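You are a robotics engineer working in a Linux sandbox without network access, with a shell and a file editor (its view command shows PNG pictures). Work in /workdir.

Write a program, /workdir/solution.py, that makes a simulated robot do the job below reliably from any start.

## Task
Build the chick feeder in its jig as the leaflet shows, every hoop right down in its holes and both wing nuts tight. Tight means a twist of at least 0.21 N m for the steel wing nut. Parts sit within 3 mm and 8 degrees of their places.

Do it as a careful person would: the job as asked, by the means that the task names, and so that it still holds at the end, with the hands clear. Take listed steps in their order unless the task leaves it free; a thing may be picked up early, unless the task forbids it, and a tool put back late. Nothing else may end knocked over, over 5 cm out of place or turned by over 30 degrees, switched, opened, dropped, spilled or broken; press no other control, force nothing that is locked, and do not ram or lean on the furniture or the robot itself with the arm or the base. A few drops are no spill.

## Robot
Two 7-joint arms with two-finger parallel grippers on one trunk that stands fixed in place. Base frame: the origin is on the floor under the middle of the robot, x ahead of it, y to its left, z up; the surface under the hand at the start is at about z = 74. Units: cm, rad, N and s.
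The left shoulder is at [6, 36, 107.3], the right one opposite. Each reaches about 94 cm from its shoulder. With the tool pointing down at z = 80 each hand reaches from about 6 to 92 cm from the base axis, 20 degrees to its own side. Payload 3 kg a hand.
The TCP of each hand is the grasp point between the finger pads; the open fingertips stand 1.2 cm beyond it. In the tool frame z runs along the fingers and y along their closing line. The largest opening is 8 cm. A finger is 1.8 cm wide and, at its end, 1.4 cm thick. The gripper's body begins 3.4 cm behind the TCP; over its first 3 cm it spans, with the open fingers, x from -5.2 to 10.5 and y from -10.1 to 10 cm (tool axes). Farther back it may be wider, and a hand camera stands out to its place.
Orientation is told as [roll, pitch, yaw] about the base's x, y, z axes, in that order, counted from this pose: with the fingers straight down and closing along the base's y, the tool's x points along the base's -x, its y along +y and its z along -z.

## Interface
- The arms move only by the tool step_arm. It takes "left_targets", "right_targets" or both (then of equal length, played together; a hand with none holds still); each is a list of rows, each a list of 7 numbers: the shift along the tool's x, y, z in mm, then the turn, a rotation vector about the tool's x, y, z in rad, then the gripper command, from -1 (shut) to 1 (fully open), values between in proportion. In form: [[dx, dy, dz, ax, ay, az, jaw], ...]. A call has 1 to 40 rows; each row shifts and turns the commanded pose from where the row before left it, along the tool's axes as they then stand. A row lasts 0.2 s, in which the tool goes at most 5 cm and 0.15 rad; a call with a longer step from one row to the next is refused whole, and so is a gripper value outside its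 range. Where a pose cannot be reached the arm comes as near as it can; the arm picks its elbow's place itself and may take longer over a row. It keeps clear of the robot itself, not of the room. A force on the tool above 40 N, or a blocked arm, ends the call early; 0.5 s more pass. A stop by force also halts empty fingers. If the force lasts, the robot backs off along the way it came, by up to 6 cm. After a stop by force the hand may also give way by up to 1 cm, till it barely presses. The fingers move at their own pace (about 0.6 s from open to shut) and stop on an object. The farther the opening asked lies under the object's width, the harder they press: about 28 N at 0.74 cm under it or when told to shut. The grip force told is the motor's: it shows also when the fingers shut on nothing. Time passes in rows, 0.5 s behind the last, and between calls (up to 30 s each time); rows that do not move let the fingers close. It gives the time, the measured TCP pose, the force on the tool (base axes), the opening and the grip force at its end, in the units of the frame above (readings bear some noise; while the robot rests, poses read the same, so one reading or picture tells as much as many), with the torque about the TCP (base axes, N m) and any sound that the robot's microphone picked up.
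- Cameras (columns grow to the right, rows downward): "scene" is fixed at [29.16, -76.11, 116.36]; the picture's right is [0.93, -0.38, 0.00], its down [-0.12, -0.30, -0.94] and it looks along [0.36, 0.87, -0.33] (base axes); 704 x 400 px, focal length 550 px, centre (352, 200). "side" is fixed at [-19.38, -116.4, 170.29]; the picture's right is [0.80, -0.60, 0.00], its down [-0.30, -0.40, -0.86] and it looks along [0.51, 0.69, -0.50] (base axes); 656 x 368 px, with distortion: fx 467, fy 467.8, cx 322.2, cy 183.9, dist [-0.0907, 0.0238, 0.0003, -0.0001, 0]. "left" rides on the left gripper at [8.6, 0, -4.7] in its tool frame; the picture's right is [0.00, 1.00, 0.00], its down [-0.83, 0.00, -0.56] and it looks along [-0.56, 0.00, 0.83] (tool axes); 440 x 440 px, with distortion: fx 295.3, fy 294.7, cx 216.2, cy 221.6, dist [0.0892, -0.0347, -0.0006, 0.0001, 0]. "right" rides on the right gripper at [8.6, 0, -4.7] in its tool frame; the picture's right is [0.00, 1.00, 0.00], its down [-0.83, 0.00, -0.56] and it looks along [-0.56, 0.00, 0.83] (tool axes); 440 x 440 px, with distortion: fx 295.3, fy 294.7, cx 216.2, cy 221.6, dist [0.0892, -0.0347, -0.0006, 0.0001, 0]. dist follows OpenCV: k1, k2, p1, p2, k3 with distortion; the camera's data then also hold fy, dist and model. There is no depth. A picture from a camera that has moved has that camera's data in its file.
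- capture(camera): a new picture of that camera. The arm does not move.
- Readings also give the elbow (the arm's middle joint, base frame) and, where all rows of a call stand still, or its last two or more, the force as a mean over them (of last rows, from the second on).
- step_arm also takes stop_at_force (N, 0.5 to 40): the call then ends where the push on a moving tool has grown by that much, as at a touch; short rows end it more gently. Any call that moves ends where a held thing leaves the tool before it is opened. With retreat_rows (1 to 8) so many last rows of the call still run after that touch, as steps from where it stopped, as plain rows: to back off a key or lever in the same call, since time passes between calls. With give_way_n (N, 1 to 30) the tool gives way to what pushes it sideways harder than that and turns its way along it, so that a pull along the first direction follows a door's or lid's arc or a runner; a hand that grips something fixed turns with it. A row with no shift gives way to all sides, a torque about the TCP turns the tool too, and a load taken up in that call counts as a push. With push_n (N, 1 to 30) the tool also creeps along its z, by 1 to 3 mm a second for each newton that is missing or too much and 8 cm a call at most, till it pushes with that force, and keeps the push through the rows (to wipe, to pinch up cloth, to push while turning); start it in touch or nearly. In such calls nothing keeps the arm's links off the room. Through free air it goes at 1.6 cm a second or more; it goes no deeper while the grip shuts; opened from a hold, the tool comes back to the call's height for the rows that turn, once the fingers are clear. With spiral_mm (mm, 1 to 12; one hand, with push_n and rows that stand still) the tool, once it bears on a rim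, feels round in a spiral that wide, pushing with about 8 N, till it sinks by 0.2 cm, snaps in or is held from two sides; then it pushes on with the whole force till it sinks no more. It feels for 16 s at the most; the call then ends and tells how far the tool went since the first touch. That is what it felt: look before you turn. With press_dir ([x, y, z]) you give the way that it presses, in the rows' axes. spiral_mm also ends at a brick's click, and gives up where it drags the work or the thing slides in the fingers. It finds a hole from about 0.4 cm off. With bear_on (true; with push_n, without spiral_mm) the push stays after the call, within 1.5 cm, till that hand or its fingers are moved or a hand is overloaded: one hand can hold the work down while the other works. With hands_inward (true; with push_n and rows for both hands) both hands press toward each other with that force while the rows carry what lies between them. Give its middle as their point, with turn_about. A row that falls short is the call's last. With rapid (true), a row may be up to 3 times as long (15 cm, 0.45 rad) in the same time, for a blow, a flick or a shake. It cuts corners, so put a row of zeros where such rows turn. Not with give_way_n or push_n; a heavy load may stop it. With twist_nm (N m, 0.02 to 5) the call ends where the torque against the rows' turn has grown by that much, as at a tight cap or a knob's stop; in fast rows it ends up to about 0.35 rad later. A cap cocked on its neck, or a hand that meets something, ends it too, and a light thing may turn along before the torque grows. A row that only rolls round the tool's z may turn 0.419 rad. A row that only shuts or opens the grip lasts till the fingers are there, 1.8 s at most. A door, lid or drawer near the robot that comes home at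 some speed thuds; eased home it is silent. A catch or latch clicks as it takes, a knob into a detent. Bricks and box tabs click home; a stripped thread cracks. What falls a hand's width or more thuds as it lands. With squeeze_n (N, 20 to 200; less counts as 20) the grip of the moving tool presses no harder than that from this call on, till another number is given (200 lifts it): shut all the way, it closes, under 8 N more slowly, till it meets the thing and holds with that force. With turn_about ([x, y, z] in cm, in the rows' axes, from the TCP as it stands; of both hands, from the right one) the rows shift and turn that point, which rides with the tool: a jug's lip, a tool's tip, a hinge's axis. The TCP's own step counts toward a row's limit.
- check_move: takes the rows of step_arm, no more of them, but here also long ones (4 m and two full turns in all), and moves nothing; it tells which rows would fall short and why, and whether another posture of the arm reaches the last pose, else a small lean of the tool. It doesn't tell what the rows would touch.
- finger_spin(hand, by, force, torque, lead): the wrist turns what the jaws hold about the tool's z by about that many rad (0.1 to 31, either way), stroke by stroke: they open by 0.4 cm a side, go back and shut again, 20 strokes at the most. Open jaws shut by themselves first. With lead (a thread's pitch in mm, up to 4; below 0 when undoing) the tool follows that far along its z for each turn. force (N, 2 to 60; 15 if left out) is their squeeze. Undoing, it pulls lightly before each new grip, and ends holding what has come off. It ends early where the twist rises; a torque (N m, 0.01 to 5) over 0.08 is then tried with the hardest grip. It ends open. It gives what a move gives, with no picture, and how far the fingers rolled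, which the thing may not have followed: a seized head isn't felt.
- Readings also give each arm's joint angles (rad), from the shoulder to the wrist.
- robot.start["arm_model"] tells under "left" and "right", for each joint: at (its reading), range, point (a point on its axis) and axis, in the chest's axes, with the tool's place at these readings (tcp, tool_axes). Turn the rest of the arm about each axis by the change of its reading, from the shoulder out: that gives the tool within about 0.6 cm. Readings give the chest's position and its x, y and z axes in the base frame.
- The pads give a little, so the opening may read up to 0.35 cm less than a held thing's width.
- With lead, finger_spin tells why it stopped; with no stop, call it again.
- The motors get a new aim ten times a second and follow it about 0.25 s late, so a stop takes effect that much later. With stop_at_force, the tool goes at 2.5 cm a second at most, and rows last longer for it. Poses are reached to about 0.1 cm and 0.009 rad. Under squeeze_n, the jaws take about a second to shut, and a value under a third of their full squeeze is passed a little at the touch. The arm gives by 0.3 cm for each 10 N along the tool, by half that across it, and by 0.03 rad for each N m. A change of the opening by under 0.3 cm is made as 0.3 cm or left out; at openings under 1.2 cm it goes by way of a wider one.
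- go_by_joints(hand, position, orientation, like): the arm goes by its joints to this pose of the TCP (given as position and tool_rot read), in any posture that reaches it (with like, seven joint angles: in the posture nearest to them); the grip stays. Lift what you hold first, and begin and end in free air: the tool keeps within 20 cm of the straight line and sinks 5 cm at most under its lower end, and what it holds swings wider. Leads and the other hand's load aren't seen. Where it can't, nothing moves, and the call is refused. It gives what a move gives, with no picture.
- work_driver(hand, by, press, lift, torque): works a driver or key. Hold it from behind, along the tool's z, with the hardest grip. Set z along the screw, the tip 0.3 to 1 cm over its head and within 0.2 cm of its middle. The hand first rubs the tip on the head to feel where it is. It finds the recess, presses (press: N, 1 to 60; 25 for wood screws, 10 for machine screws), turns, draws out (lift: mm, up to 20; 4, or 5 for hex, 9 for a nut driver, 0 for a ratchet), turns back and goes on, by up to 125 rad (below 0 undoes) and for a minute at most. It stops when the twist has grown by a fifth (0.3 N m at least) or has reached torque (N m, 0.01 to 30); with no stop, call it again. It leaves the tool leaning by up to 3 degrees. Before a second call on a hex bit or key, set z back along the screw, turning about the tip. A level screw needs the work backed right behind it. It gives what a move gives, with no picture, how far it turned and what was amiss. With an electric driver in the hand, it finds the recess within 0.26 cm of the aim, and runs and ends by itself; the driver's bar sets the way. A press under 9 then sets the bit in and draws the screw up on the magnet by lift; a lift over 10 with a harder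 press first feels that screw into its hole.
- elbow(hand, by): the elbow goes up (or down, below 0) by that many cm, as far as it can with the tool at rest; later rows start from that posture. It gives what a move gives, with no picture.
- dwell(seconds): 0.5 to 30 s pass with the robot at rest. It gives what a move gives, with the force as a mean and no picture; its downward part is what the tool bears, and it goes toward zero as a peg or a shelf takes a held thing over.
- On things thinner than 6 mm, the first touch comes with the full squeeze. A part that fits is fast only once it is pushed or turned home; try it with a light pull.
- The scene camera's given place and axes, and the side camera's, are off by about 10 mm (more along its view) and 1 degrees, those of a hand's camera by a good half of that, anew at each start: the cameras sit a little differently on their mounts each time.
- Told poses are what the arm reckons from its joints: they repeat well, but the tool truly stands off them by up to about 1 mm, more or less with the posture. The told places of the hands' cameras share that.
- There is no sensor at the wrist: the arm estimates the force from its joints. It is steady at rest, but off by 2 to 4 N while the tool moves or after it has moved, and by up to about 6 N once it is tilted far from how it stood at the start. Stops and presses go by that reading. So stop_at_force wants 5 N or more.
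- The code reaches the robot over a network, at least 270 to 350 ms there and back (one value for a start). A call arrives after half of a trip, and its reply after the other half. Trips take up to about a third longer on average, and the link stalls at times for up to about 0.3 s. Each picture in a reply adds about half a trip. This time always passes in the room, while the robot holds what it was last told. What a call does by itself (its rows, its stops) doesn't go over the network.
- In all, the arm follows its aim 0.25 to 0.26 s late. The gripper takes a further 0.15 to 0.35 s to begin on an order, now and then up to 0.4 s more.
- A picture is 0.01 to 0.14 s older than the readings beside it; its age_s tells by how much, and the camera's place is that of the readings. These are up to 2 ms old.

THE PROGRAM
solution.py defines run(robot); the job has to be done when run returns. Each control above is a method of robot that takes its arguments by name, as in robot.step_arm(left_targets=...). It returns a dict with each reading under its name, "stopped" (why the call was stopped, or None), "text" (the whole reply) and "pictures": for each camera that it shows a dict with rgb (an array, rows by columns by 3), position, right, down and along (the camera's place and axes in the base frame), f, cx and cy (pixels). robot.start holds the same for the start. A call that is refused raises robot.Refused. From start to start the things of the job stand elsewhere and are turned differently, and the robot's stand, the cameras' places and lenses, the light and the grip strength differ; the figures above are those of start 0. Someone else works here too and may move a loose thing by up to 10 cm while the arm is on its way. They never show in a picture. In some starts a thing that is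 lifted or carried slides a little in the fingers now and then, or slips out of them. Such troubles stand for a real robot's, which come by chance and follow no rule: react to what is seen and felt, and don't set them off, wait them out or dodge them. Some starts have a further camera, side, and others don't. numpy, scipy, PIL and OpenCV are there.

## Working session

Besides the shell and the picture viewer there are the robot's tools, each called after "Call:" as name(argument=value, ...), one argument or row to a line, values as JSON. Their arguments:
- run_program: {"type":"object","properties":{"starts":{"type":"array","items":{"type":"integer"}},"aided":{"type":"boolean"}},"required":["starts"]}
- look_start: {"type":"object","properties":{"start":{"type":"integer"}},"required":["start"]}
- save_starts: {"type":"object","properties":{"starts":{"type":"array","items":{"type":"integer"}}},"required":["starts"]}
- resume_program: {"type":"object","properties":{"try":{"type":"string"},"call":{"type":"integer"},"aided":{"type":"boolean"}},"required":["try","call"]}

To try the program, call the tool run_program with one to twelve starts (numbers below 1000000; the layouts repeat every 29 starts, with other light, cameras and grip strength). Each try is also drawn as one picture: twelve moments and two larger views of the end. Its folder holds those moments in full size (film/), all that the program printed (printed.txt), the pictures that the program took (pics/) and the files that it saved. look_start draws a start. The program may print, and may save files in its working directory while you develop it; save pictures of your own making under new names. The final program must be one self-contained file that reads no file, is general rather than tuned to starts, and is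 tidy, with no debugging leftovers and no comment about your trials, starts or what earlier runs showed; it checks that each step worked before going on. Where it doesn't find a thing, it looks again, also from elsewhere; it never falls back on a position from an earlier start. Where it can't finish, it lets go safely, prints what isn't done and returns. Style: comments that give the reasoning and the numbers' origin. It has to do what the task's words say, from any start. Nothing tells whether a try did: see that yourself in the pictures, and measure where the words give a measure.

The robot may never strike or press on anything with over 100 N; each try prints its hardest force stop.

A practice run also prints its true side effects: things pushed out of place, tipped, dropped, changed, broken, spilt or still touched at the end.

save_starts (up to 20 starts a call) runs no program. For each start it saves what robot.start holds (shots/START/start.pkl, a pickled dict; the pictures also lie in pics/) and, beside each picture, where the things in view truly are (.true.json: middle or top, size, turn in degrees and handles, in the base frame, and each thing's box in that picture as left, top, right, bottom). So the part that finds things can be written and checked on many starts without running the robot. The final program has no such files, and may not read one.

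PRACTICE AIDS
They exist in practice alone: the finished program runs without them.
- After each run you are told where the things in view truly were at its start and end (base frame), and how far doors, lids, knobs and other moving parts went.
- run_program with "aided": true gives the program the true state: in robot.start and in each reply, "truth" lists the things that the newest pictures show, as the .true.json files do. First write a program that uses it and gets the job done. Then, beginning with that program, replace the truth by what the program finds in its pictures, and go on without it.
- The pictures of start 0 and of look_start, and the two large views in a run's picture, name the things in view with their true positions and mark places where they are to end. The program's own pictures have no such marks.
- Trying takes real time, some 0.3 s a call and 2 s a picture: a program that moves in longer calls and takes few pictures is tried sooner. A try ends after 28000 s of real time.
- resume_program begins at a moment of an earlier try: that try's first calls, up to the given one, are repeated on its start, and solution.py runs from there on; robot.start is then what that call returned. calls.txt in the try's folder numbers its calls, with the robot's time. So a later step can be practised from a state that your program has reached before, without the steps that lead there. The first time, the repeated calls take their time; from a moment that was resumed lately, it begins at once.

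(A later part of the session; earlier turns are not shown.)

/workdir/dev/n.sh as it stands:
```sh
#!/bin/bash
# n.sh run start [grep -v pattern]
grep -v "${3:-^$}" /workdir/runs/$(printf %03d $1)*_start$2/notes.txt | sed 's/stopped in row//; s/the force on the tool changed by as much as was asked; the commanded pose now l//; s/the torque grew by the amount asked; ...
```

Call:
run_program(
  starts=[100,101,102,103,104,105,106,107,108,109,110,111],
  aided=true,
)

```text
start 100: the program ran to its end; ended at 773 s after 425 calls; force stops 0; side effects: none; picture: runs/030_start100/film.png
truly, at the start (base frame, cm): trough partition middle [48.2, 19.5, 77.2], turned -111.0 degrees; trough partition middle [46.8, 15.8, 77.2], turned -111.0 degrees; wire hoop middle [77.1, 28.4, 77.5], turned -93.0 degrees; wire hoop middle [76.9, 25.1, 77.5], turned -93.0 degrees; wire hoop middle [76.8, 21.9, 77.5], turned -93.0 degrees; wire hoop middle [76.6, 18.7, 77.5], turned -93.0 degrees; wire hoop middle [76.5, 15.5, 77.5], turned -93.0 degrees; wire hoop middle [76.3, 12.4, 77.5], turned -93.0 degrees; wire hoop middle [76.2, 9.1, 77.5], turned -93.0 degrees; wire hoop middle [76.0, 6.0, 77.5], turned -93.0 degrees; fork bracket middle [69.3, -19.7, 80.2], turned 42.0 degrees; fork bracket middle [46.5, -19.9, 80.2], turned 66.0 degrees; red spinner bar middle [77.2, -21.1, 74.8], turned -91.0 degrees; steel wing nut middle [69.8, -11.5, 74.7], turned -112.0 degrees; steel wing nut middle [61.8, -25.8, 74.7], turned 178.0 degrees; partition block middle [47.5, 17.7, 75.0], turned -111.0 degrees
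truly, at the end (base frame, cm): trough partition middle [59.1, 3.6, 78.1], turned -90.0 degrees; trough partition middle [59.1, -7.6, 78.1], turned -90.0 degrees; wire hoop middle [59.1, 8.0, 80.9], turned -90.0 degrees; wire hoop middle [59.1, 5.2, 80.9], turned -90.0 degrees; wire hoop middle [59.1, 2.4, 80.9], turned -90.0 degrees; wire hoop middle [59.0, -0.4, 80.9], turned -90.0 degrees; wire hoop middle [59.1, -3.2, 80.9], turned -90.0 degrees; wire hoop middle [59.0, -6.0, 80.9], turned -90.0 degrees; wire hoop middle [59.1, -8.8, 80.9], turned -90.0 degrees; wire hoop middle [42.0, 9.0, 74.2], turned 45.0 degrees; fork bracket middle [69.3, -19.7, 80.2], turned 42.0 degrees; fork bracket middle [46.5, -19.9, 80.2], turned 66.0 degrees; red spinner bar middle [77.2, -21.1, 74.8], turned -91.0 degrees; steel wing nut middle [39.4, -6.4, 75.0], turned 65.0 degrees; steel wing nut middle [58.8, -35.0, 75.0], turned -70.0 degrees; partition block middle [47.5, 17.7, 75.0], turned -111.0 degrees
the hoop would not go into its place.  Not done: hoop 8, bracket 1, bracket 2, left wing nut, right wing nut, setting the hoops upright, spinner bar
[3, 3, 4, 2, 3, 2, 3, 90] 772.8

start 101: the program ran to its end; ended at 2048 s after 988 calls; force stops 0; side effects: none; picture: runs/030_start101/film.png
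truly, at the start (base frame, cm): trough partition middle [69.4, 38.8, 77.2], turned -118.0 degrees; trough partition middle [67.6, 35.3, 77.2], turned -118.0 degrees; wire hoop middle [80.2, 29.5, 77.5], turned -88.0 degrees; wire hoop middle [80.3, 26.2, 77.5], turned -88.0 degrees; wire hoop middle [80.4, 23.0, 77.5], turned -88.0 degrees; wire hoop middle [80.5, 19.8, 77.5], turned -88.0 degrees; wire hoop middle [80.7, 16.7, 77.5], turned -88.0 degrees; wire hoop middle [80.8, 13.6, 77.5], turned -88.0 degrees; wire hoop middle [80.9, 10.3, 77.5], turned -88.0 degrees; wire hoop middle [81.0, 7.2, 77.5], turned -88.0 degrees; fork bracket middle [40.9, -8.1, 80.2], turned 174.0 degrees; fork bracket middle [70.3, -28.9, 80.2], turned -71.0 degrees; red spinner bar middle [76.8, -20.4, 74.8], turned 94.0 degrees; steel wing nut middle [83.1, -1.2, 74.7], turned 174.0 degrees; steel wing nut middle [71.7, -13.9, 74.7], turned 97.0 degrees; partition block middle [68.5, 37.1, 75.0], turned -118.0 degrees
truly, at the end (base frame, cm): trough partition middle [64.1, -2.7, 78.1], turned -90.0 degrees; trough partition middle [64.1, 8.5, 78.1], turned -90.0 degrees; wire hoop middle [64.0, 12.6, 80.9], turned -90.0 degrees; wire hoop middle [64.0, 9.8, 80.9], turned -90.0 degrees; wire hoop middle [64.0, 7.0, 80.9], turned -90.0 degrees; wire hoop middle [64.1, 4.2, 80.9], turned -90.0 degrees; wire hoop middle [64.2, 1.4, 80.9], turned -90.0 degrees; wire hoop middle [64.1, -1.4, 80.9], turned -90.0 degrees; wire hoop middle [64.2, -4.2, 80.9], turned -90.0 degrees; wire hoop middle [64.2, -7.0, 80.9], turned -90.0 degrees; fork bracket middle [64.1, 18.4, 81.7], turned 90.0 degrees; fork bracket middle [64.1, -12.3, 81.7], turned -90.0 degrees; red spinner bar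 middle [64.1, 3.0, 86.5], turned 90.0 degrees; steel wing nut middle [64.1, 19.6, 76.7], turned 116.0 degrees; steel wing nut middle [64.1, -13.6, 76.7], turned -59.0 degrees; partition block middle [68.5, 37.1, 75.0], turned -117.0 degrees
the partition is not where it was [66.7 33.4 79.6] t 330.2
the chick feeder is built
[3, 2, 2, 2, 2, 1, 3, 3] 2047.5

start 102: the program ran to its end; ended at 1921 s after 973 calls; force stops 0; side effects: none; picture: runs/030_start102/film.png
truly, at the start (base frame, cm): trough partition middle [48.5, 25.4, 77.2], turned -91.0 degrees; trough partition middle [48.5, 21.4, 77.2], turned -91.0 degrees; wire hoop middle [77.3, 32.9, 77.5], turned -102.0 degrees; wire hoop middle [76.6, 29.6, 77.5], turned -102.0 degrees; wire hoop middle [75.9, 26.5, 77.5], turned -102.0 degrees; wire hoop middle [75.3, 23.4, 77.5], turned -102.0 degrees; wire hoop middle [74.6, 20.2, 77.5], turned -102.0 degrees; wire hoop middle [74.0, 17.2, 77.5], turned -102.0 degrees; wire hoop middle [73.3, 14.0, 77.5], turned -102.0 degrees; wire hoop middle [72.6, 10.9, 77.5], turned -102.0 degrees; fork bracket middle [46.0, -32.8, 80.2], turned -93.0 degrees; fork bracket middle [57.8, -29.6, 80.2], turned -163.0 degrees; red spinner bar middle [79.1, -10.2, 74.8], turned -97.0 degrees; steel wing nut middle [69.0, 2.9, 74.7], turned -76.0 degrees; steel wing nut middle [70.4, -12.6, 74.7], turned 11.0 degrees; feeder trough middle [59.0, 3.0, 77.3], turned -90.0 degrees
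truly, at the end (base frame, cm): trough partition middle [59.1, 8.6, 78.1], turned -90.0 degrees; trough partition middle [59.1, -2.6, 78.1], turned -90.0 degrees; wire hoop middle [59.0, 12.7, 80.9], turned -90.0 degrees; wire hoop middle [59.0, 9.9, 80.9], turned -90.0 degrees; wire hoop middle [59.1, 7.0, 80.9], turned -90.0 degrees; wire hoop middle [59.0, 4.2, 80.9], turned -90.0 degrees; wire hoop middle [59.1, 1.4, 80.9], turned -90.0 degrees; wire hoop middle [59.1, -1.3, 80.9], turned -90.0 degrees; wire hoop middle [59.0, -4.2, 80.9], turned -90.0 degrees; wire hoop middle [59.1, -7.0, 80.9], turned -90.0 degrees; fork bracket middle [59.0, -12.3, 81.7], turned -90.0 degrees; fork bracket middle [59.0, 18.3, 81.7], turned 91.0 degrees; red spinner bar middle [59.1, 2.9, 86.5], turned -90.0 degrees; steel wing nut middle [59.1, 19.6, 76.7], turned -38.0 degrees; steel wing nut middle [59.1, -13.6, 76.7], turned -37.0 degrees; partition block middle [48.5, 23.4, 75.0], turned -91.0 degrees
the bar slipped out of the jaws [ 79.1 -10.2  88.6] t 1866.7
   lies ([79.5, -10.8, 74.8], -97.0, 0)
the chick feeder is built
[2, 2, 3, 4, 4, 2, 4, 3] 1919.8

start 103: the program ran to its end; ended at 2206 s after 1095 calls; force stops 0; side effects: none; picture: runs/030_start103/film.png
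truly, at the start (base frame, cm): trough partition middle [58.5, 25.9, 77.2], turned -63.0 degrees; trough partition middle [60.3, 22.4, 77.2], turned -63.0 degrees; wire hoop middle [74.9, 14.9, 77.5], turned -94.0 degrees; wire hoop middle [74.6, 11.6, 77.5], turned -94.0 degrees; wire hoop middle [74.4, 8.4, 77.5], turned -94.0 degrees; wire hoop middle [74.2, 5.2, 77.5], turned -94.0 degrees; wire hoop middle [74.0, 2.0, 77.5], turned -94.0 degrees; wire hoop middle [73.7, -1.1, 77.5], turned -94.0 degrees; wire hoop middle [73.5, -4.4, 77.5], turned -94.0 degrees; wire hoop middle [73.3, -7.5, 77.5], turned -94.0 degrees; fork bracket middle [56.5, -40.9, 80.2], turned 141.0 degrees; fork bracket middle [48.9, -24.6, 80.2], turned 172.0 degrees; red spinner bar middle [76.2, -26.4, 74.8], turned 94.0 degrees; steel wing nut middle [67.8, -16.3, 74.7], turned 38.0 degrees; steel wing nut middle [69.8, -21.4, 74.7], turned 101.0 degrees; partition block middle [59.4, 24.1, 75.0], turned -63.0 degrees
truly, at the end (base frame, cm): trough partition middle [59.1, -1.4, 78.1], turned -90.0 degrees; trough partition middle [59.0, -12.6, 78.1], turned -90.0 degrees; wire hoop middle [59.0, 2.7, 80.9], turned -90.0 degrees; wire hoop middle [59.1, -0.1, 80.9], turned -90.0 degrees; wire hoop middle [59.1, -2.9, 80.9], turned -90.0 degrees; wire hoop middle [59.1, -5.9, 80.9], turned -90.0 degrees; wire hoop middle [59.1, -8.2, 80.9], turned -90.0 degrees; wire hoop middle [59.1, -11.0, 80.9], turned -90.0 degrees; wire hoop middle [59.1, -14.1, 80.9], turned -90.0 degrees; wire hoop middle [59.1, -16.6, 80.9], turned -90.0 degrees; fork bracket middle [59.1, 8.4, 81.7], turned 91.0 degrees; fork bracket middle [59.0, -22.3, 81.7], turned -90.0 degrees; red spinner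 bar middle [59.1, -7.1, 86.5], turned -90.0 degrees; steel wing nut middle [59.0, -23.6, 76.7], turned 124.0 degrees; steel wing nut middle [59.1, 9.6, 76.7], turned 137.0 degrees; partition block middle [59.4, 24.2, 75.0], turned -62.0 degrees
the nut was not between the jaws [ 41.1 -14.8  74.7] t 1213.4
some hoops still lean in their holes
the chick feeder is built
[2, 4, 3, 8, 4, 4, 3, 3] 2205.8

start 104: the program crashed; ended at 824 s after 460 calls; force stops 0; side effects: none; picture: runs/030_start104/film.png
truly, at the start (base frame, cm): trough partition middle [55.4, 24.5, 77.2], turned -88.0 degrees; trough partition middle [55.6, 20.5, 77.2], turned -88.0 degrees; wire hoop middle [74.5, 20.1, 77.5], turned -97.0 degrees; wire hoop middle [74.1, 16.8, 77.5], turned -97.0 degrees; wire hoop middle [73.7, 13.6, 77.5], turned -97.0 degrees; wire hoop middle [73.3, 10.4, 77.5], turned -97.0 degrees; wire hoop middle [72.9, 7.3, 77.5], turned -97.0 degrees; wire hoop middle [72.5, 4.2, 77.5], turned -97.0 degrees; wire hoop middle [72.1, 0.9, 77.5], turned -97.0 degrees; wire hoop middle [71.7, -2.2, 77.5], turned -97.0 degrees; fork bracket middle [57.2, -35.2, 80.2], turned -85.0 degrees; fork bracket middle [63.8, -44.9, 80.2], turned -156.0 degrees; red spinner bar middle [42.4, -21.1, 74.8], turned 71.0 degrees; steel wing nut middle [75.3, -14.9, 74.7], turned -77.0 degrees; steel wing nut middle [69.7, -32.5, 74.7], turned 132.0 degrees; partition block middle [55.5, 22.5, 75.0], turned -88.0 degrees
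truly, at the end (base frame, cm): trough partition middle [59.1, -1.4, 78.1], turned -90.0 degrees; trough partition middle [59.1, -12.6, 78.1], turned -90.0 degrees; wire hoop middle [59.0, 3.1, 80.9], turned -90.0 degrees; wire hoop middle [59.0, 0.2, 80.9], turned -90.0 degrees; wire hoop middle [59.0, -2.6, 80.9], turned -90.0 degrees; wire hoop middle [59.1, -5.4, 80.9], turned -90.0 degrees; wire hoop middle [59.1, -8.2, 80.9], turned -90.0 degrees; wire hoop middle [59.1, -11.0, 80.9], turned -90.0 degrees; wire hoop middle [72.1, 0.4, 77.4], turned -97.0 degrees; wire hoop middle [71.8, -1.7, 77.4], turned -97.0 degrees; fork bracket middle [57.2, -35.2, 80.2], turned -85.0 degrees; fork bracket middle [63.8, -44.9, 80.2], turned -156.0 degrees; red spinner bar middle [42.4, -21.1, 74.8], turned 71.0 degrees; steel wing nut middle [39.3, -0.7, 75.0], turned -48.0 degrees; steel wing nut middle [40.0, 14.0, 75.0], turned -45.0 degrees; feeder trough middle [59.0, -6.9, 77.3], turned -90.0 degrees
the hoop could not be reached without touching something [72.2  0.8 80.2] t 737.9
the hoop could not be reached without touching something [72.2  0.8 80.2] t 752.9
the hoop could not be reached without touching something [72.2  0.8 80.2] t 768.1
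the hoop could not be reached without touching something [72.2  0.8 80.2] t 783.2
Traceback (most recent call last):
  File "solution.py", line 1923, in run
    try: main(robot)
         ~~~~^^^^^^^
  File "solution.py", line 1982, in main
    job(robot)
    ~~~^^^^^^^
  File "solution.py", line 1898, in run
    persist(bench, lambda: step(bench, *arguments))
    ~~~~~~~^^^^^^^^^^^^^^^^^^^^^^^^^^^^^^^^^^^^^^^^
  File "solution.py", line 1965, in dev_persist
    try: return step()
                ~~~~^^
  File "solution.py", line 1898, in <lambda>
    persist(bench, lambda: step(bench, *arguments))
                           ~~~~^^^^^^^^^^^^^^^^^^^
  File "solution.py", line 1532, in build_in
    things, handling = loose(bench, kind)[:1 if kind == "hoop" else None], HANDLING[kind]
                       ~~~~~^^^^^^^^^^^^^
  File "solution.py", line 1512, in loose
    survey(bench, [kind])
    ~~~~~~^^^^^^^^^^^^^^^
  File "solution.py", line 1102, in survey
    missing = [kind for kind in missing if identify(bench, views, kind) is None]
                                           ~~~~~~~~^^^^^^^^^^^^^^^^^^^^
  File "solution.py", line 995, in identify
    part, guesses = PARTS[kind], candidates(views, kind, known, bench.height, area, 8 if kind == "nut" else 3)
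                                 ~~~~~~~~~~^^^^^^^^^^^^^^^^^^^^^^^^^^^^^^^^^^^^^^^^^^^^^^^^^^^^^^^^^^^^^^^^^^^
  File "solution.py", line 953, in candidates
    material, inside, outside, yaws = LOOKS[kind]
                                      ~~~~~^^^^^^
KeyError: 'hoop'

start 105: the program ran to its end; ended at 1093 s after 606 calls; force stops 0; side effects: none; picture: runs/030_start105/film.png
truly, at the start (base frame, cm): trough partition middle [51.4, 26.5, 77.2], turned -103.0 degrees; trough partition middle [50.5, 22.6, 77.2], turned -103.0 degrees; wire hoop middle [75.8, 27.9, 77.5], turned -88.0 degrees; wire hoop middle [75.9, 24.6, 77.5], turned -88.0 degrees; wire hoop middle [76.0, 21.4, 77.5], turned -88.0 degrees; wire hoop middle [76.1, 18.2, 77.5], turned -88.0 degrees; wire hoop middle [76.3, 15.0, 77.5], turned -88.0 degrees; wire hoop middle [76.4, 11.9, 77.5], turned -88.0 degrees; wire hoop middle [76.5, 8.6, 77.5], turned -88.0 degrees; wire hoop middle [76.6, 5.5, 77.5], turned -88.0 degrees; fork bracket middle [45.5, -14.9, 80.2], turned 43.0 degrees; fork bracket middle [61.7, -29.9, 80.2], turned 83.0 degrees; red spinner bar middle [78.9, -23.6, 74.8], turned -86.0 degrees; steel wing nut middle [67.1, -10.3, 74.7], turned -78.0 degrees; steel wing nut middle [72.1, -3.6, 75.0], turned -75.0 degrees; feeder trough middle [59.0, -2.0, 77.3], turned -90.0 degrees
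truly, at the end (base frame, cm): trough partition middle [59.0, 3.5, 78.1], turned -90.0 degrees; trough partition middle [59.0, -7.7, 78.1], turned -90.0 degrees; wire hoop middle [59.0, 7.9, 80.9], turned -90.0 degrees; wire hoop middle [58.9, 5.1, 80.9], turned -90.0 degrees; wire hoop middle [58.9, 2.3, 80.9], turned -90.0 degrees; wire hoop middle [59.0, -0.5, 80.9], turned -90.0 degrees; wire hoop middle [59.0, -3.3, 80.9], turned -90.0 degrees; wire hoop middle [59.0, -6.0, 80.9], turned -90.0 degrees; wire hoop middle [59.0, -8.8, 80.9], turned -90.0 degrees; wire hoop middle [59.0, -11.7, 80.9], turned -90.0 degrees; fork bracket middle [58.9, -17.3, 81.7], turned -90.0 degrees; fork bracket middle [58.9, 13.3, 81.7], turned 90.0 degrees; red spinner bar middle [78.9, -23.6, 74.8], turned -86.0 degrees; steel wing nut middle [39.5, 13.5, 75.0], turned 116.0 degrees; steel wing nut middle [39.9, -0.2, 75.0], turned 91.0 degrees; partition block middle [50.9, 24.6, 75.0], turned -103.0 degrees
the nut is not where it was [68.1 -9.9 74.9] t 187.4
the nut slipped out of the jaws [46.1  6.9 77.4] t 238.5
   lies ([45.5, 6.6, 74.7], -86.0, 90)
the nut would not go into its place.  Not done: left wing nut, right wing nut, setting the hoops upright, spinner bar
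[2, 2, 2, 2, 2, 3, 3, 2] 1092.0

start 106: the program ran to its end; ended at 2109 s after 1054 calls; force stops 0; side effects: none; picture: runs/030_start106/film.png
truly, at the start (base frame, cm): trough partition middle [55.7, 31.9, 77.2], turned -106.0 degrees; trough partition middle [54.6, 28.1, 77.2], turned -106.0 degrees; wire hoop middle [75.7, 26.7, 77.5], turned -97.0 degrees; wire hoop middle [75.3, 23.4, 77.5], turned -97.0 degrees; wire hoop middle [75.0, 20.2, 77.5], turned -97.0 degrees; wire hoop middle [74.6, 17.0, 77.5], turned -97.0 degrees; wire hoop middle [74.2, 13.9, 77.5], turned -97.0 degrees; wire hoop middle [73.8, 10.8, 77.5], turned -97.0 degrees; wire hoop middle [73.4, 7.5, 77.5], turned -97.0 degrees; wire hoop middle [73.0, 4.4, 77.5], turned -97.0 degrees; fork bracket middle [71.6, -24.3, 80.2], turned 28.0 degrees; fork bracket middle [47.0, -16.7, 80.2], turned 71.0 degrees; red spinner bar middle [78.0, -20.1, 74.8], turned -90.0 degrees; steel wing nut middle [68.3, -6.1, 74.7], turned 16.0 degrees; steel wing nut middle [72.2, -14.7, 74.7], turned -121.0 degrees; partition block middle [55.2, 30.0, 75.0], turned -106.0 degrees
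truly, at the end (base frame, cm): trough partition middle [59.1, -7.5, 78.1], turned -90.0 degrees; trough partition middle [59.1, 3.7, 78.1], turned -90.0 degrees; wire hoop middle [59.1, 7.7, 80.9], turned -90.0 degrees; wire hoop middle [59.0, 4.9, 80.9], turned -90.0 degrees; wire hoop middle [59.1, 2.1, 80.9], turned -90.0 degrees; wire hoop middle [59.2, -0.2, 80.9], turned -90.0 degrees; wire hoop middle [59.1, -3.5, 80.9], turned -90.0 degrees; wire hoop middle [59.1, -6.3, 80.9], turned -90.0 degrees; wire hoop middle [59.1, -9.1, 80.9], turned -90.0 degrees; wire hoop middle [59.2, -11.9, 80.9], turned -90.0 degrees; fork bracket middle [59.0, -17.2, 81.7], turned -90.0 degrees; fork bracket middle [59.0, 13.5, 81.7], turned 88.0 degrees; red spinner bar middle [79.8, -11.7, 74.8], turned -90.0 degrees; steel wing nut middle [59.1, 14.7, 76.7], turned 105.0 degrees; steel wing nut middle [59.1, -18.5, 76.7], turned -56.0 degrees; partition block middle [55.2, 29.9, 75.0], turned -106.0 degrees
some hoops still lean in their holes
the bar is not where it was [ 78.1 -20.   74.9] t 2096.3
no hand can get at the bar.  Not done: spinner bar
[3, 3, 3, 8, 2, 3, 3, 3] 2108.1

start 107: the program ran to its end; ended at 1943 s after 989 calls; force stops 0; side effects: none; picture: runs/030_start107/film.png
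truly, at the start (base frame, cm): trough partition middle [53.7, 36.7, 77.2], turned -107.0 degrees; trough partition middle [52.5, 32.9, 77.2], turned -107.0 degrees; wire hoop middle [81.8, 28.6, 77.5], turned -98.0 degrees; wire hoop middle [81.4, 25.4, 77.5], turned -98.0 degrees; wire hoop middle [81.0, 22.2, 77.5], turned -98.0 degrees; wire hoop middle [80.5, 19.0, 77.5], turned -98.0 degrees; wire hoop middle [80.1, 15.8, 77.5], turned -98.0 degrees; wire hoop middle [79.7, 12.8, 77.5], turned -98.0 degrees; wire hoop middle [79.2, 9.5, 77.5], turned -98.0 degrees; wire hoop middle [78.8, 6.4, 77.5], turned -98.0 degrees; fork bracket middle [53.3, -9.6, 80.2], turned -146.0 degrees; fork bracket middle [50.7, -29.9, 80.2], turned 138.0 degrees; red spinner bar middle [82.6, -13.8, 74.8], turned -90.0 degrees; steel wing nut middle [73.4, -16.7, 74.7], turned -76.0 degrees; steel wing nut middle [72.0, -5.3, 74.7], turned -100.0 degrees; partition block middle [53.1, 34.8, 75.0], turned -107.0 degrees
truly, at the end (base frame, cm): trough partition middle [64.0, -2.6, 78.1], turned -90.0 degrees; trough partition middle [64.1, 8.6, 78.1], turned -90.0 degrees; wire hoop middle [64.0, 12.6, 80.9], turned -90.0 degrees; wire hoop middle [64.0, 9.8, 80.9], turned -90.0 degrees; wire hoop middle [64.0, 7.0, 80.9], turned -90.0 degrees; wire hoop middle [64.1, 4.2, 80.9], turned -90.0 degrees; wire hoop middle [64.1, 1.4, 80.9], turned -90.0 degrees; wire hoop middle [64.1, -1.4, 80.9], turned -90.0 degrees; wire hoop middle [64.0, -4.2, 80.9], turned -90.0 degrees; wire hoop middle [64.0, -7.0, 80.9], turned -90.0 degrees; fork bracket middle [64.0, -12.3, 81.7], turned -90.0 degrees; fork bracket middle [64.2, 18.4, 81.7], turned 92.0 degrees; red spinner bar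 middle [64.2, 3.0, 86.5], turned -90.0 degrees; steel wing nut middle [64.1, -13.6, 76.7], turned -79.0 degrees; steel wing nut middle [64.1, 19.6, 76.7], turned -60.0 degrees; partition block middle [53.1, 34.8, 75.0], turned -107.0 degrees
the nut slipped out of the jaws [44.5  6.4 77.6] t 192.8
   lies ([47.6, 7.6, 74.7], 86.0, 90)
the nut slipped out of the jaws [46.2  7.2 76.7] t 238.1
   lies ([45.3, 6.7, 75.0], -169.0, 0)
the nut is not where it seemed to be [45.4  6.8 74. ] t 258.9
the chick feeder is built
[3, 2, 3, 3, 2, 3, 3, 2] 1942.3

start 108: the program ran to its end; ended at 1950 s after 995 calls; force stops 0; side effects: none; picture: runs/030_start108/film.png
truly, at the start (base frame, cm): trough partition middle [58.3, 34.4, 77.2], turned -75.0 degrees; trough partition middle [59.3, 30.5, 77.2], turned -75.0 degrees; wire hoop middle [76.5, 30.8, 77.5], turned -87.0 degrees; wire hoop middle [76.7, 27.5, 77.5], turned -87.0 degrees; wire hoop middle [76.8, 24.3, 77.5], turned -87.0 degrees; wire hoop middle [77.0, 21.1, 77.5], turned -87.0 degrees; wire hoop middle [77.1, 17.9, 77.5], turned -87.0 degrees; wire hoop middle [77.3, 14.8, 77.5], turned -87.0 degrees; wire hoop middle [77.4, 11.5, 77.5], turned -87.0 degrees; wire hoop middle [77.6, 8.4, 77.5], turned -87.0 degrees; fork bracket middle [65.3, -30.3, 80.2], turned -99.0 degrees; fork bracket middle [45.5, -30.4, 80.2], turned -155.0 degrees; red spinner bar middle [82.8, -15.8, 74.8], turned -90.0 degrees; steel wing nut middle [72.4, -17.1, 74.7], turned -60.0 degrees; steel wing nut middle [74.4, -27.7, 74.7], turned 98.0 degrees; partition block middle [58.8, 32.4, 75.0], turned -75.0 degrees
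truly, at the end (base frame, cm): trough partition middle [64.1, 3.7, 78.1], turned -90.0 degrees; trough partition middle [64.1, -7.6, 78.1], turned -90.0 degrees; wire hoop middle [64.1, 8.0, 80.9], turned -90.0 degrees; wire hoop middle [64.1, 4.9, 80.9], turned -90.0 degrees; wire hoop middle [64.2, 2.1, 80.9], turned -90.0 degrees; wire hoop middle [64.2, -0.7, 80.9], turned -90.0 degrees; wire hoop middle [64.1, -3.5, 80.9], turned -90.0 degrees; wire hoop middle [64.1, -6.3, 80.9], turned -90.0 degrees; wire hoop middle [64.1, -9.1, 80.9], turned -90.0 degrees; wire hoop middle [64.2, -11.9, 80.9], turned -90.0 degrees; fork bracket middle [64.1, -17.4, 81.7], turned -89.0 degrees; fork bracket middle [64.2, 13.3, 81.7], turned 92.0 degrees; red spinner bar middle [64.1, -2.1, 86.5], turned -90.0 degrees; steel wing nut middle [64.1, 14.7, 76.7], turned 139.0 degrees; steel wing nut middle [64.1, -18.5, 76.7], turned -40.0 degrees; partition block middle [58.8, 32.4, 75.0], turned -74.0 degrees
the chick feeder is built
[2, 3, 3, 3, 3, 2, 2, 3] 1949.7

start 109: the program ran to its end; ended at 1792 s after 909 calls; force stops 0; side effects: none; picture: runs/030_start109/film.png
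truly, at the start (base frame, cm): trough partition middle [47.7, 16.4, 77.2], turned -66.0 degrees; trough partition middle [49.3, 12.7, 77.2], turned -66.0 degrees; wire hoop middle [77.3, 14.8, 77.5], turned -107.0 degrees; wire hoop middle [76.3, 11.6, 77.5], turned -107.0 degrees; wire hoop middle [75.4, 8.6, 77.5], turned -107.0 degrees; wire hoop middle [74.5, 5.5, 77.5], turned -107.0 degrees; wire hoop middle [73.5, 2.4, 77.5], turned -107.0 degrees; wire hoop middle [72.6, -0.5, 77.5], turned -107.0 degrees; wire hoop middle [71.7, -3.7, 77.5], turned -107.0 degrees; wire hoop middle [70.8, -6.6, 77.5], turned -107.0 degrees; fork bracket middle [49.2, -31.6, 80.2], turned -72.0 degrees; fork bracket middle [62.8, -39.2, 80.2], turned 106.0 degrees; red spinner bar middle [81.2, -28.9, 74.8], turned 93.0 degrees; steel wing nut middle [68.1, -22.6, 74.7], turned -123.0 degrees; steel wing nut middle [75.1, -27.3, 74.7], turned -20.0 degrees; feeder trough middle [59.0, -12.0, 77.3], turned -90.0 degrees
truly, at the end (base frame, cm): trough partition middle [59.0, -6.3, 78.1], turned -90.0 degrees; trough partition middle [59.1, -17.5, 78.1], turned -90.0 degrees; wire hoop middle [59.0, -2.3, 80.9], turned -90.0 degrees; wire hoop middle [59.0, -5.1, 80.9], turned -90.0 degrees; wire hoop middle [59.0, -7.9, 80.9], turned -90.0 degrees; wire hoop middle [59.1, -10.7, 80.9], turned -90.0 degrees; wire hoop middle [59.0, -13.5, 80.9], turned -90.0 degrees; wire hoop middle [59.1, -16.3, 80.9], turned -90.0 degrees; wire hoop middle [59.1, -19.1, 80.9], turned -90.0 degrees; wire hoop middle [59.1, -21.9, 80.9], turned -90.0 degrees; fork bracket middle [59.1, -27.2, 81.7], turned -90.0 degrees; fork bracket middle [59.2, 3.3, 81.7], turned 92.0 degrees;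 red spinner bar middle [81.2, -28.9, 74.8], turned 93.0 degrees; steel wing nut middle [59.1, 4.7, 76.7], turned -58.0 degrees; steel wing nut middle [59.1, -28.5, 76.7], turned 119.0 degrees; partition block middle [48.5, 14.7, 75.0], turned -66.0 degrees
no hand can get at the bar.  Not done: spinner bar
[2, 2, 2, 3, 3, 2, 3, 3] 1791.8

start 110: the program ran to its end; ended at 2054 s after 1000 calls; force stops 0; side effects: none; picture: runs/030_start110/film.png
truly, at the start (base frame, cm): trough partition middle [54.4, 18.4, 77.2], turned -80.0 degrees; trough partition middle [55.1, 14.5, 77.2], turned -80.0 degrees; wire hoop middle [77.6, 15.4, 77.5], turned -93.0 degrees; wire hoop middle [77.4, 12.1, 77.5], turned -93.0 degrees; wire hoop middle [77.3, 8.9, 77.5], turned -93.0 degrees; wire hoop middle [77.1, 5.7, 77.5], turned -93.0 degrees; wire hoop middle [76.9, 2.5, 77.5], turned -93.0 degrees; wire hoop middle [76.7, -0.6, 77.5], turned -93.0 degrees; wire hoop middle [76.5, -3.9, 77.5], turned -93.0 degrees; wire hoop middle [76.4, -7.0, 77.5], turned -93.0 degrees; fork bracket middle [56.4, -35.5, 80.2], turned -160.0 degrees; fork bracket middle [72.0, -36.4, 80.2], turned 122.0 degrees; red spinner bar middle [78.0, -28.0, 74.8], turned -90.0 degrees; steel wing nut middle [69.2, -25.4, 74.7], turned 74.0 degrees; steel wing nut middle [73.8, -20.1, 74.7], turned -78.0 degrees; partition block middle [54.7, 16.4, 75.0], turned -80.0 degrees
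truly, at the end (base frame, cm): trough partition middle [59.1, -6.3, 78.1], turned -90.0 degrees; trough partition middle [59.1, -17.6, 78.1], turned -90.0 degrees; wire hoop middle [59.0, -2.4, 80.9], turned -90.0 degrees; wire hoop middle [59.0, -5.1, 80.9], turned -90.0 degrees; wire hoop middle [59.0, -8.0, 80.9], turned -90.0 degrees; wire hoop middle [59.1, -10.4, 80.9], turned -90.0 degrees; wire hoop middle [59.1, -13.5, 80.9], turned -90.0 degrees; wire hoop middle [59.1, -16.0, 80.9], turned -90.0 degrees; wire hoop middle [59.1, -19.1, 80.9], turned -90.0 degrees; wire hoop middle [59.1, -21.9, 80.9], turned -90.0 degrees; fork bracket middle [59.0, -27.3, 81.7], turned -90.0 degrees; fork bracket middle [59.2, 3.4, 81.7], turned 93.0 degrees; red spinner bar middle [78.0, -28.0, 74.8], turned -90.0 degrees; steel wing nut middle [59.1, 4.6, 76.7], turned -67.0 degrees; steel wing nut middle [59.1, -28.6, 76.7], turned -71.0 degrees; partition block middle [54.7, 16.5, 75.0], turned -80.0 degrees
the nut is not where it was [ 68.1 -25.1  74.7] t 175.6
some hoops still lean in their holes
no hand can get at the bar.  Not done: spinner bar
[3, 3, 3, 3, 2, 3, 1, 2] 2053.6

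start 111: the program ran to its end; ended at 717 s after 397 calls; force stops 0; side effects: none; picture: runs/030_start111/film.png
truly, at the start (base frame, cm): trough partition middle [50.1, 24.6, 77.2], turned -97.0 degrees; trough partition middle [49.6, 20.7, 77.2], turned -97.0 degrees; wire hoop middle [77.2, 17.9, 77.5], turned -88.0 degrees; wire hoop middle [77.3, 14.6, 77.5], turned -88.0 degrees; wire hoop middle [77.4, 11.4, 77.5], turned -88.0 degrees; wire hoop middle [77.5, 8.2, 77.5], turned -88.0 degrees; wire hoop middle [77.6, 5.0, 77.5], turned -88.0 degrees; wire hoop middle [77.6, 1.9, 77.5], turned -88.0 degrees; wire hoop middle [77.7, -1.4, 77.5], turned -88.0 degrees; wire hoop middle [77.8, -4.5, 77.5], turned -88.0 degrees; fork bracket middle [63.2, -36.5, 80.2], turned 57.0 degrees; fork bracket middle [48.4, -23.5, 80.2], turned -55.0 degrees; red spinner bar middle [81.2, -21.5, 74.8], turned -89.0 degrees; steel wing nut middle [73.5, -13.7, 74.7], turned 66.0 degrees; steel wing nut middle [70.1, -25.2, 74.7], turned -116.0 degrees; feeder trough middle [59.0, -7.0, 77.3], turned -90.0 degrees
truly, at the end (base frame, cm): trough partition middle [59.1, -1.4, 78.1], turned -90.0 degrees; trough partition middle [59.1, -12.7, 78.1], turned -90.0 degrees; wire hoop middle [59.0, 2.9, 80.9], turned -90.0 degrees; wire hoop middle [58.9, 0.1, 80.9], turned -90.0 degrees; wire hoop middle [59.0, -2.7, 80.9], turned -90.0 degrees; wire hoop middle [59.0, -5.5, 80.9], turned -90.0 degrees; wire hoop middle [58.9, -8.3, 80.9], turned -90.0 degrees; wire hoop middle [59.0, -11.1, 80.9], turned -90.0 degrees; wire hoop middle [45.8, -37.4, 74.2], turned 90.0 degrees; wire hoop middle [77.8, -4.5, 77.5], turned -88.0 degrees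; fork bracket middle [63.2, -36.5, 80.2], turned 57.0 degrees; fork bracket middle [48.4, -23.5, 80.2], turned -55.0 degrees; red spinner bar middle [81.2, -21.5, 74.8], turned -89.0 degrees; steel wing nut middle [39.4, -0.5, 75.0], turned 134.0 degrees; steel wing nut middle [39.4, -13.3, 75.0], turned 44.0 degrees; partition block middle [49.9, 22.7, 75.0], turned -96.0 degrees
the hoop would not go into its place.  Not done: hoop 7, hoop 8, bracket 1, bracket 2, left wing nut, right wing nut, setting the hoops upright, spinner bar
[2, 2, 3, 2, 2, 2, 90, 1] 716.4
```

```bash
cd /workdir; for s in 100 111; do echo == $s; W=190 dev/n.sh 30 $s 'trough\|STOP' | tail -42; done
```

```text
== 100
 553 #93 inspect hoop 0.90 [-0.02 -0.33  0.08] [2.1 0.6 0.7] [([59.1, 2.4, 80.9], -90.0, 3)]
 553 #93 plan hoop left 3.7 [76.7 18.7 80.2] pitch 8 yaw -3
 561 #95 refit hoop 0.94 43 moved [-0.06 -0.12 -0.  ] 1.2
 567 #96 refit hoop 0.93 23 moved [ 0.01 -0.   -0.  ] 0.2
 569 #96 grip 0.23
 578 #98 hold hoop 0.88 [ 0.11 -0.    0.02] [0.  0.3 0. ]
 581 #100 hold hoop 0.88 [-0.09  0.    0.13] [-0.   0.2  0.1]
 586 #100 probe [0. 0. 0.] False 0.47 F [-1.7  0.2 -0.5]
 589 #100 home True 0.19 F [-0.9  0.9  0.1]
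 597 #102 inspect hoop 0.89 [ 0.02 -0.16  0.11] [ 1.4 -0.1  0.3] [([59.0, -0.4, 80.9], -90.0, 2)]
 597 #102 plan hoop left 3.9 [76.5 15.5 80.2] pitch 0 yaw -3
 605 #104 refit hoop 0.92 37 moved [-0.08 -0.11 -0.  ] 0.8
 610 #105 refit hoop 0.91 37 moved [ 0.01 -0.   -0.  ] 0.2
 612 #105 grip 0.26
 620 #107 hold hoop 0.93 [-0.05  0.   -0.02] [ 0.  -2.   0.1]
 623 #109 hold hoop 0.94 [ 0.04 -0.    0.15] [-0.1  0.8  0.1]
 629 #109 probe [0. 0. 0.] False 0.36 F [-1.2  1.  -0.3]
 632 #109 home True 0.27 F [-2.1  0.7  1.7]
 640 #111 inspect hoop 0.89 [ 0.02 -0.28  0.03] [ 2.1 -0.7  1. ] [([59.1, -3.2, 80.9], -90.0, 3)]
 640 #111 plan hoop left 3.9 [76.4 12.5 80.2] pitch 0 yaw -3
 648 #113 refit hoop 0.93 37 moved [-0.07 -0.03  0.  ] 1.3
 653 #114 refit hoop 0.93 37 moved [-0. -0.  0.] 0.1
 655 #114 grip 0.26
 664 #116 hold hoop 0.94 [-0.05 -0.01  0.05] [-0.2 -1.6 -0. ]
 667 #118 hold hoop 0.95 [0.07 0.   0.02] [0.3 1.4 0.1]
 673 #118 probe [0. 0. 0.] False 0.38 F [-0.3  0.9 -0.5]
 675 #118 home True 0.17 F [-1.  -0.7 -0.3]
 683 #120 inspect hoop 0.91 [ 0.02 -0.21  0.06] [ 2.  -0.4  0.2] [([59.0, -6.0, 80.9], -90.0, 2)]
 683 #120 plan hoop left 3.9 [76.2  9.1 80.2] pitch 0 yaw -3
 691 #122 refit hoop 0.89 37 moved [-0.05 -0.12  0.02] 1.3
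 696 #123 refit hoop 0.89 38 moved [-0.01 -0.    0.01] 0.1
 698 #123 grip 0.26
 707 #125 hold hoop 0.93 [ 0.05 -0.   -0.  ] [-0.2  0.6  0.1]
 710 #127 hold hoop 0.94 [-0.05  0.    0.04] [ 0.1 -1.1 -0. ]
 715 #127 probe [0. 0. 0.] False 0.44 F [-1.7  0.9 -0.4]
 718 #127 home True 0.17 F [-2.1  1.8  0.8]
 726 #129 inspect hoop 0.90 [-0.   -0.27  0.06] [ 3.2  0.  -0.4] [([59.1, -8.8, 80.9], -90.0, 3)]
 726 #129 plan hoop left 2.4 [76.1  6.1 80.2] pitch 0 yaw -2
 734 #131 refit hoop 0.94 37 moved [ 0.02 -0.   -0.01] 1.1
 739 #132 refit hoop 0.94 37 moved [ 0.  0. -0.] 0.1
 741 #132 grip 0.26
 751 #134 hold hoop 0.92 [ 0.06 -0.    0.19] [-0.1 -0.5  0.1]
== 111
 477 #82 grip 0.26
 486 #84 hold hoop 0.90 [-0.08 -0.    0.17] [ 0.2 -0.   0. ]
 489 #86 hold hoop 0.94 [ 0.01 -0.   -0.01] [-0.2 -0.3 -0. ]
 494 #86 probe [0. 0. 0.] False 0.49 F [ 0.  -0.8  2.3]
 497 #86 home True 0.13 F [-0.5 -1.3  1.4]
 505 #88 inspect hoop 0.91 [ 0.03 -0.26  0.02] [ 2.2 -0.7  0.3] [([59.0, -2.7, 80.9], -90.0, 2)]
 505 #88 plan hoop left 3.9 [77.4  8.1 80.2] pitch 0 yaw 2
 513 #90 refit hoop 0.89 43 moved [0.11 0.   0.01] 1.3
 520 #91 refit hoop 0.82 36 moved [ 0.01 -0.01  0.01] 0.9
 522 #91 grip 0.26
 531 #93 hold hoop 0.95 [-0.06 -0.    0.1 ] [ 0.  -0.3 -0.1]
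 534 #95 hold hoop 0.94 [ 0.05 -0.    0.02] [-0.2  1.  -0. ]
 539 #95 probe [0. 0. 0.] False 0.40 F [-0.9 -1.9  0.3]
 542 #95 home False 0.11 F [-2.2 -1.3  5.5]
 550 #97 inspect hoop 0.91 [ 0.01 -0.19  0.06] [1.1 0.1 0.2] [([59.0, -5.5, 80.9], -90.0, 2)]
 550 #97 plan hoop left 4.0 [77.5  4.9 80.2] pitch 0 yaw 2
 558 #99 refit hoop 0.85 43 moved [ 0.12 -0.01 -0.01] 0.9
 563 #100 refit hoop 0.77 49 moved [-0.01  0.    0.  ] 0.6
 566 #100 grip 0.26
 574 #102 hold hoop 0.94 [-0.11 -0.01  0.09] [-0.5 -0.8 -0. ]
 577 #104 hold hoop 0.95 [-0.02 -0.    0.  ] [ 0.2 -0.3  0.1]
 583 #104 probe [0. 0. 0.] False 0.44 F [-0.3 -0.7  2.5]
 586 #104 home True 0.13 F [ 0.3 -1.   3. ]
 593 #106 inspect hoop 0.91 [ 0.03 -0.18  0.06] [ 1.7 -0.8 -0.4] [([58.9, -8.3, 80.9], -90.0, 1)]
 593 #106 plan hoop left 4.4 [77.5  1.8 80.2] pitch 8 yaw 2
 601 #108 refit hoop 0.89 55 moved [ 0.12  0.04 -0.02] 1.1
 608 #109 refit hoop 0.77 55 moved [ 0.02  0.01 -0.02] 0.1
 610 #109 grip 0.26
 618 #111 hold hoop 0.92 [-0.14 -0.01  0.09] [-0.2 -0.7 -0.1]
 621 #113 hold hoop 0.94 [0.04 0.   0.02] [ 0.3  1.2 -0.1]
 630 #113 probe [0. 0. 0.] True 0.17 F [ 1.3 -0.6  0.2]
 631 #115 hold hoop 0.92 [-0.13  0.    0.06] [ 0.3 -2.4  0. ]
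 638 #115 probe [0. 0. 0.] True -0.27 F [-0.9  1.5  0.3]
 639 #117 hold hoop 0.93 [ 0.16  0.01 -0.13] [ 0.   2.2 -0.1]
 644 #117 probe [0.09 0.   0.  ] False 0.42 F [-0.8 -1.2  0.5]
 647 #117 home True -0.02 F [-1.8  1.7  0.8]
 655 #119 inspect hoop 0.90 [ 0.   -0.31  0.05] [ 3.1  0.  -0.5] [([59.0, -11.1, 80.9], -90.0, 2)]
 655 #119 plan hoop right 4.6 [77.6 -1.5 80.2] pitch 8 yaw 2
 676 #121 refit hoop 0.89 31 moved [ 0.17  0.06 -0.01] 0.6
 682 #122 refit hoop 0.84 55 moved [ 0.   -0.03 -0.01] 0.5
 684 #122 grip 0.26
 693 #124 hold hoop 0.87 [-0.01  0.01  0.22] [ 0.3 -0.7  0. ]
```

```bash
cd /workdir && echo == 104; W=200 dev/n.sh 30 104 'trough' | tail -32; echo == 105; W=150 dev/n.sh 30 105 'STOP\|trough' | tail -50
```

```text
== 104
 651 #110 grip 0.24
 660 #112 hold hoop 0.92 [ 0.12 -0.01 -0.  ] [-0.1  0.2 -0.2]
 664 #114 hold hoop 0.91 [-0.04  0.02  0.07] [0.  0.4 0.2]
 669 #114 probe [0. 0. 0.] False 0.45 F [ 0.4 -2.2  0.4]
 672 #114 STOP  8 (left hand): i [60.54 -8.46 83.37] F[-0.4 -0.6  1.2]
 672 #114 home True 0.13 F [-0.4 -0.6  1.2]
 680 #116 inspect hoop 0.87 [ 0.01 -0.26  0.09] [1.6 0.3 1. ] [([59.1, -8.2, 80.9], -90.0, 3)]
 680 #116 plan hoop left 3.9 [72.7  4.2 80.2] pitch 0 yaw -7
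 688 #118 refit hoop 0.92 43 moved [-0.03  0.02 -0.  ] 0.6
 695 #119 refit hoop 0.88 55 moved [-0.01  0.01 -0.  ] 0.2
 697 #119 grip 0.25
 706 #121 hold hoop 0.90 [0.   0.03 0.06] [ 0.8 -0.2  0.5]
 709 #123 hold hoop 0.90 [ 0.08 -0.01  0.01] [ 0.  -0.4  0.1]
 714 #123 probe [0. 0. 0.] False 0.38 F [-0.4 -2.2  1.6]
 717 #123 home False 0.09 F [-0.5 -0.9  6.8]
 724 #125 inspect hoop 0.87 [-0.03 -0.25  0.05] [2.1 0.  0.5] [([59.1, -11.0, 80.9], -90.0, 2)]
 724 #125 plan hoop left 4.0 [72.2  0.9 80.2] pitch 0 yaw -8
 732 #127 refit hoop 0.94 43 moved [-0.03 -0.07  0.  ] 0.9
 737 #127 STOP  7 (left hand): i [73.67  0.66 81.46] F[-0.8 -0.4  0.8]
 738 #127 MISHAP the hoop could not be reached without touching something [72.185  0.817 80.227]
 742 #129 plan hoop left 2.4 [72.3  0.9 80.2] pitch 0 yaw -7
 748 #131 refit hoop 0.90 43 moved [-0.07 -0.02 -0.01] 1.2
 752 #131 STOP  7 (left hand): i [73.65  0.67 81.47] F[-0.1 -2.8  0.7]
 753 #131 MISHAP the hoop could not be reached without touching something [72.193  0.837 80.216]
 757 #133 plan hoop left 2.4 [72.3  0.8 80.2] pitch 0 yaw -7
 763 #135 refit hoop 0.90 43 moved [-0.1  -0.03 -0.01] 1.4
 767 #135 STOP  7 (left hand): i [73.68  0.73 81.47] F[-0.2 -1.8  2.2]
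 768 #135 MISHAP the hoop could not be reached without touching something [72.181  0.812 80.215]
 772 #137 plan hoop left 2.4 [72.3  0.8 80.2] pitch 0 yaw -7
 778 #139 refit hoop 0.93 43 moved [-0.11 -0.02 -0.02] 1.2
 782 #139 STOP  7 (left hand): i [73.66  0.61 81.47] F[-0.5 -1.   2.2]
 783 #139 MISHAP the hoop could not be reached without touching something [72.168  0.811 80.204]
== 105
 913 #162 home True 0.66 F [ 0.4 -2.4  1.9]
 914 #163 hold nut 0.62 [0.03 0.   0.06] [ 0.  -0.2  0.1]
 922 #163 probe [0.11 0.   0.  ] True 0.20 F [-0.1 -0.8  2.2]
 924 #164 hold nut 0.67 [ 0.   -0.    0.02] [ 0.   0.1 -0. ]
 928 #164 probe [-0.11  0.    0.  ] True 0.20 F [ 0.8 -1.6  1.4]
 930 #165 hold nut 0.69 [ 0. -0. -0.] [ 0.   0.1 -0. ]
 935 #165 probe [0.22 0.   0.  ] True 0.16 F [ 0.1 -1.8  1.4]
 936 #166 hold nut 0.73 [-0.01 -0.   -0.01] [ 0.   0.1 -0.1]
 944 #166 probe [-0.22  0.    0.  ] True 0.20 F [ 0.6 -1.6  0.2]
 945 #167 hold nut 0.65 [0.03 0.   0.01] [ 0. -0.  0.]
 950 #167 probe [0.33 0.   0.  ] True 0.15 F [-1.1 -0.9  0.8]
 951 #168 hold nut 0.70 [ 0.   -0.   -0.03] [ 0.   0.1 -0. ]
 956 #168 probe [-0.33  0.    0.  ] False 0.27 F [-1.1 -1.6  4.5]
 958 #168 home True 0.68 F [-0.6 -1.3  1.2]
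 959 #169 hold nut 0.68 [ 0.01 -0.    0.  ] [ 0.  0. -0.]
 967 #169 probe [0.   0.08 0.  ] True 0.23 F [ 0.9 -2.1  1.4]
 969 #169 home True 0.72 F [ 0.9 -1.5  1.7]
 970 #170 hold nut 0.71 [-0.02  0.    0.03] [ 0.   0.1 -0. ]
 975 #170 probe [0.11 0.08 0.  ] True 0.16 F [ 0.3 -1.2  1.2]
 976 #171 hold nut 0.70 [ 0. -0. -0.] [ 0.   0.1 -0. ]
 981 #171 probe [-0.11  0.08  0.  ] True 0.17 F [ 0.  -1.2  1.1]
 983 #172 hold nut 0.68 [0.01 0.   0.  ] [ 0.  0. -0.]
 988 #172 probe [0.22 0.08 0.  ] False 0.16 F [-0.3 -1.5  6.7]
 989 #173 hold nut 0.74 [-0.   -0.   -0.01] [ 0.   0.2 -0.1]
 994 #173 probe [-0.22  0.08  0.  ] False 0.25 F [-0.2 -1.8  5.3]
 995 #173 home True 0.71 F [0.8 0.1 3.5]
 997 #174 hold nut 0.76 [ 0.   -0.   -0.02] [ 0.   0.1 -0. ]
1004 #174 probe [0.33 0.08 0.  ] True 0.15 F [ 0.  -0.1  0.8]
1006 #175 hold nut 0.74 [ 0.   -0.    0.01] [ 0.   0.1 -0. ]
1011 #175 probe [-0.33  0.08  0.  ] False 0.24 F [-0.4 -1.8  6.2]
1012 #175 home True 0.72 F [ 0.2 -1.2  2.7]
1014 #176 hold nut 0.74 [-0.   -0.    0.02] [ 0.   0.1 -0.1]
1018 #176 probe [ 0.   -0.08  0.  ] True 0.21 F [ 0.  -1.7  1. ]
1020 #176 home True 0.75 F [-0.1 -0.3  1.6]
1021 #177 hold nut 0.76 [-0. -0.  0.] [ 0.   0.1 -0.1]
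1026 #177 probe [ 0.11 -0.08  0.  ] True 0.20 F [ 0.3 -0.6  1.6]
1028 #177 home True 0.75 F [0.7 0.2 1.8]
1030 #178 hold nut 0.75 [-0. -0. -0.] [ 0.   0.1 -0. ]
1034 #178 probe [-0.11 -0.08 -0.  ] True 0.21 F [0.5 0.1 0.5]
1036 #178 home True 0.73 F [-0.1 -0.1  1.2]
1038 #179 hold nut 0.74 [-0.01 -0.   -0.06] [ 0.   0.2 -0.1]
1046 #179 probe [ 0.22 -0.08  0.  ] True 0.20 F [ 0.7 -1.8  0.6]
1047 #180 hold nut 0.73 [0.01 0.   0.02] [ 0.  0. -0.]
1052 #180 probe [-0.22 -0.08 -0.  ] True 0.24 F [ 0.4 -1.4  0.6]
1054 #180 home True 0.71 F [ 0.5 -1.2  0.2]
1055 #181 hold nut 0.72 [0.01 0.   0.03] [ 0. -0.  0.]
1060 #181 probe [ 0.33 -0.08  0.  ] True 0.18 F [ 0.1 -0.8  1.2]
1062 #182 hold nut 0.73 [-0.01 -0.   -0.05] [ 0.  0. -0.]
1068 #182 probe [-0.33 -0.08 -0.  ] False 0.28 F [-2.3 -1.5  5.5]
1070 #182 home True 0.68 F [-1.5 -1.   1.9]
```

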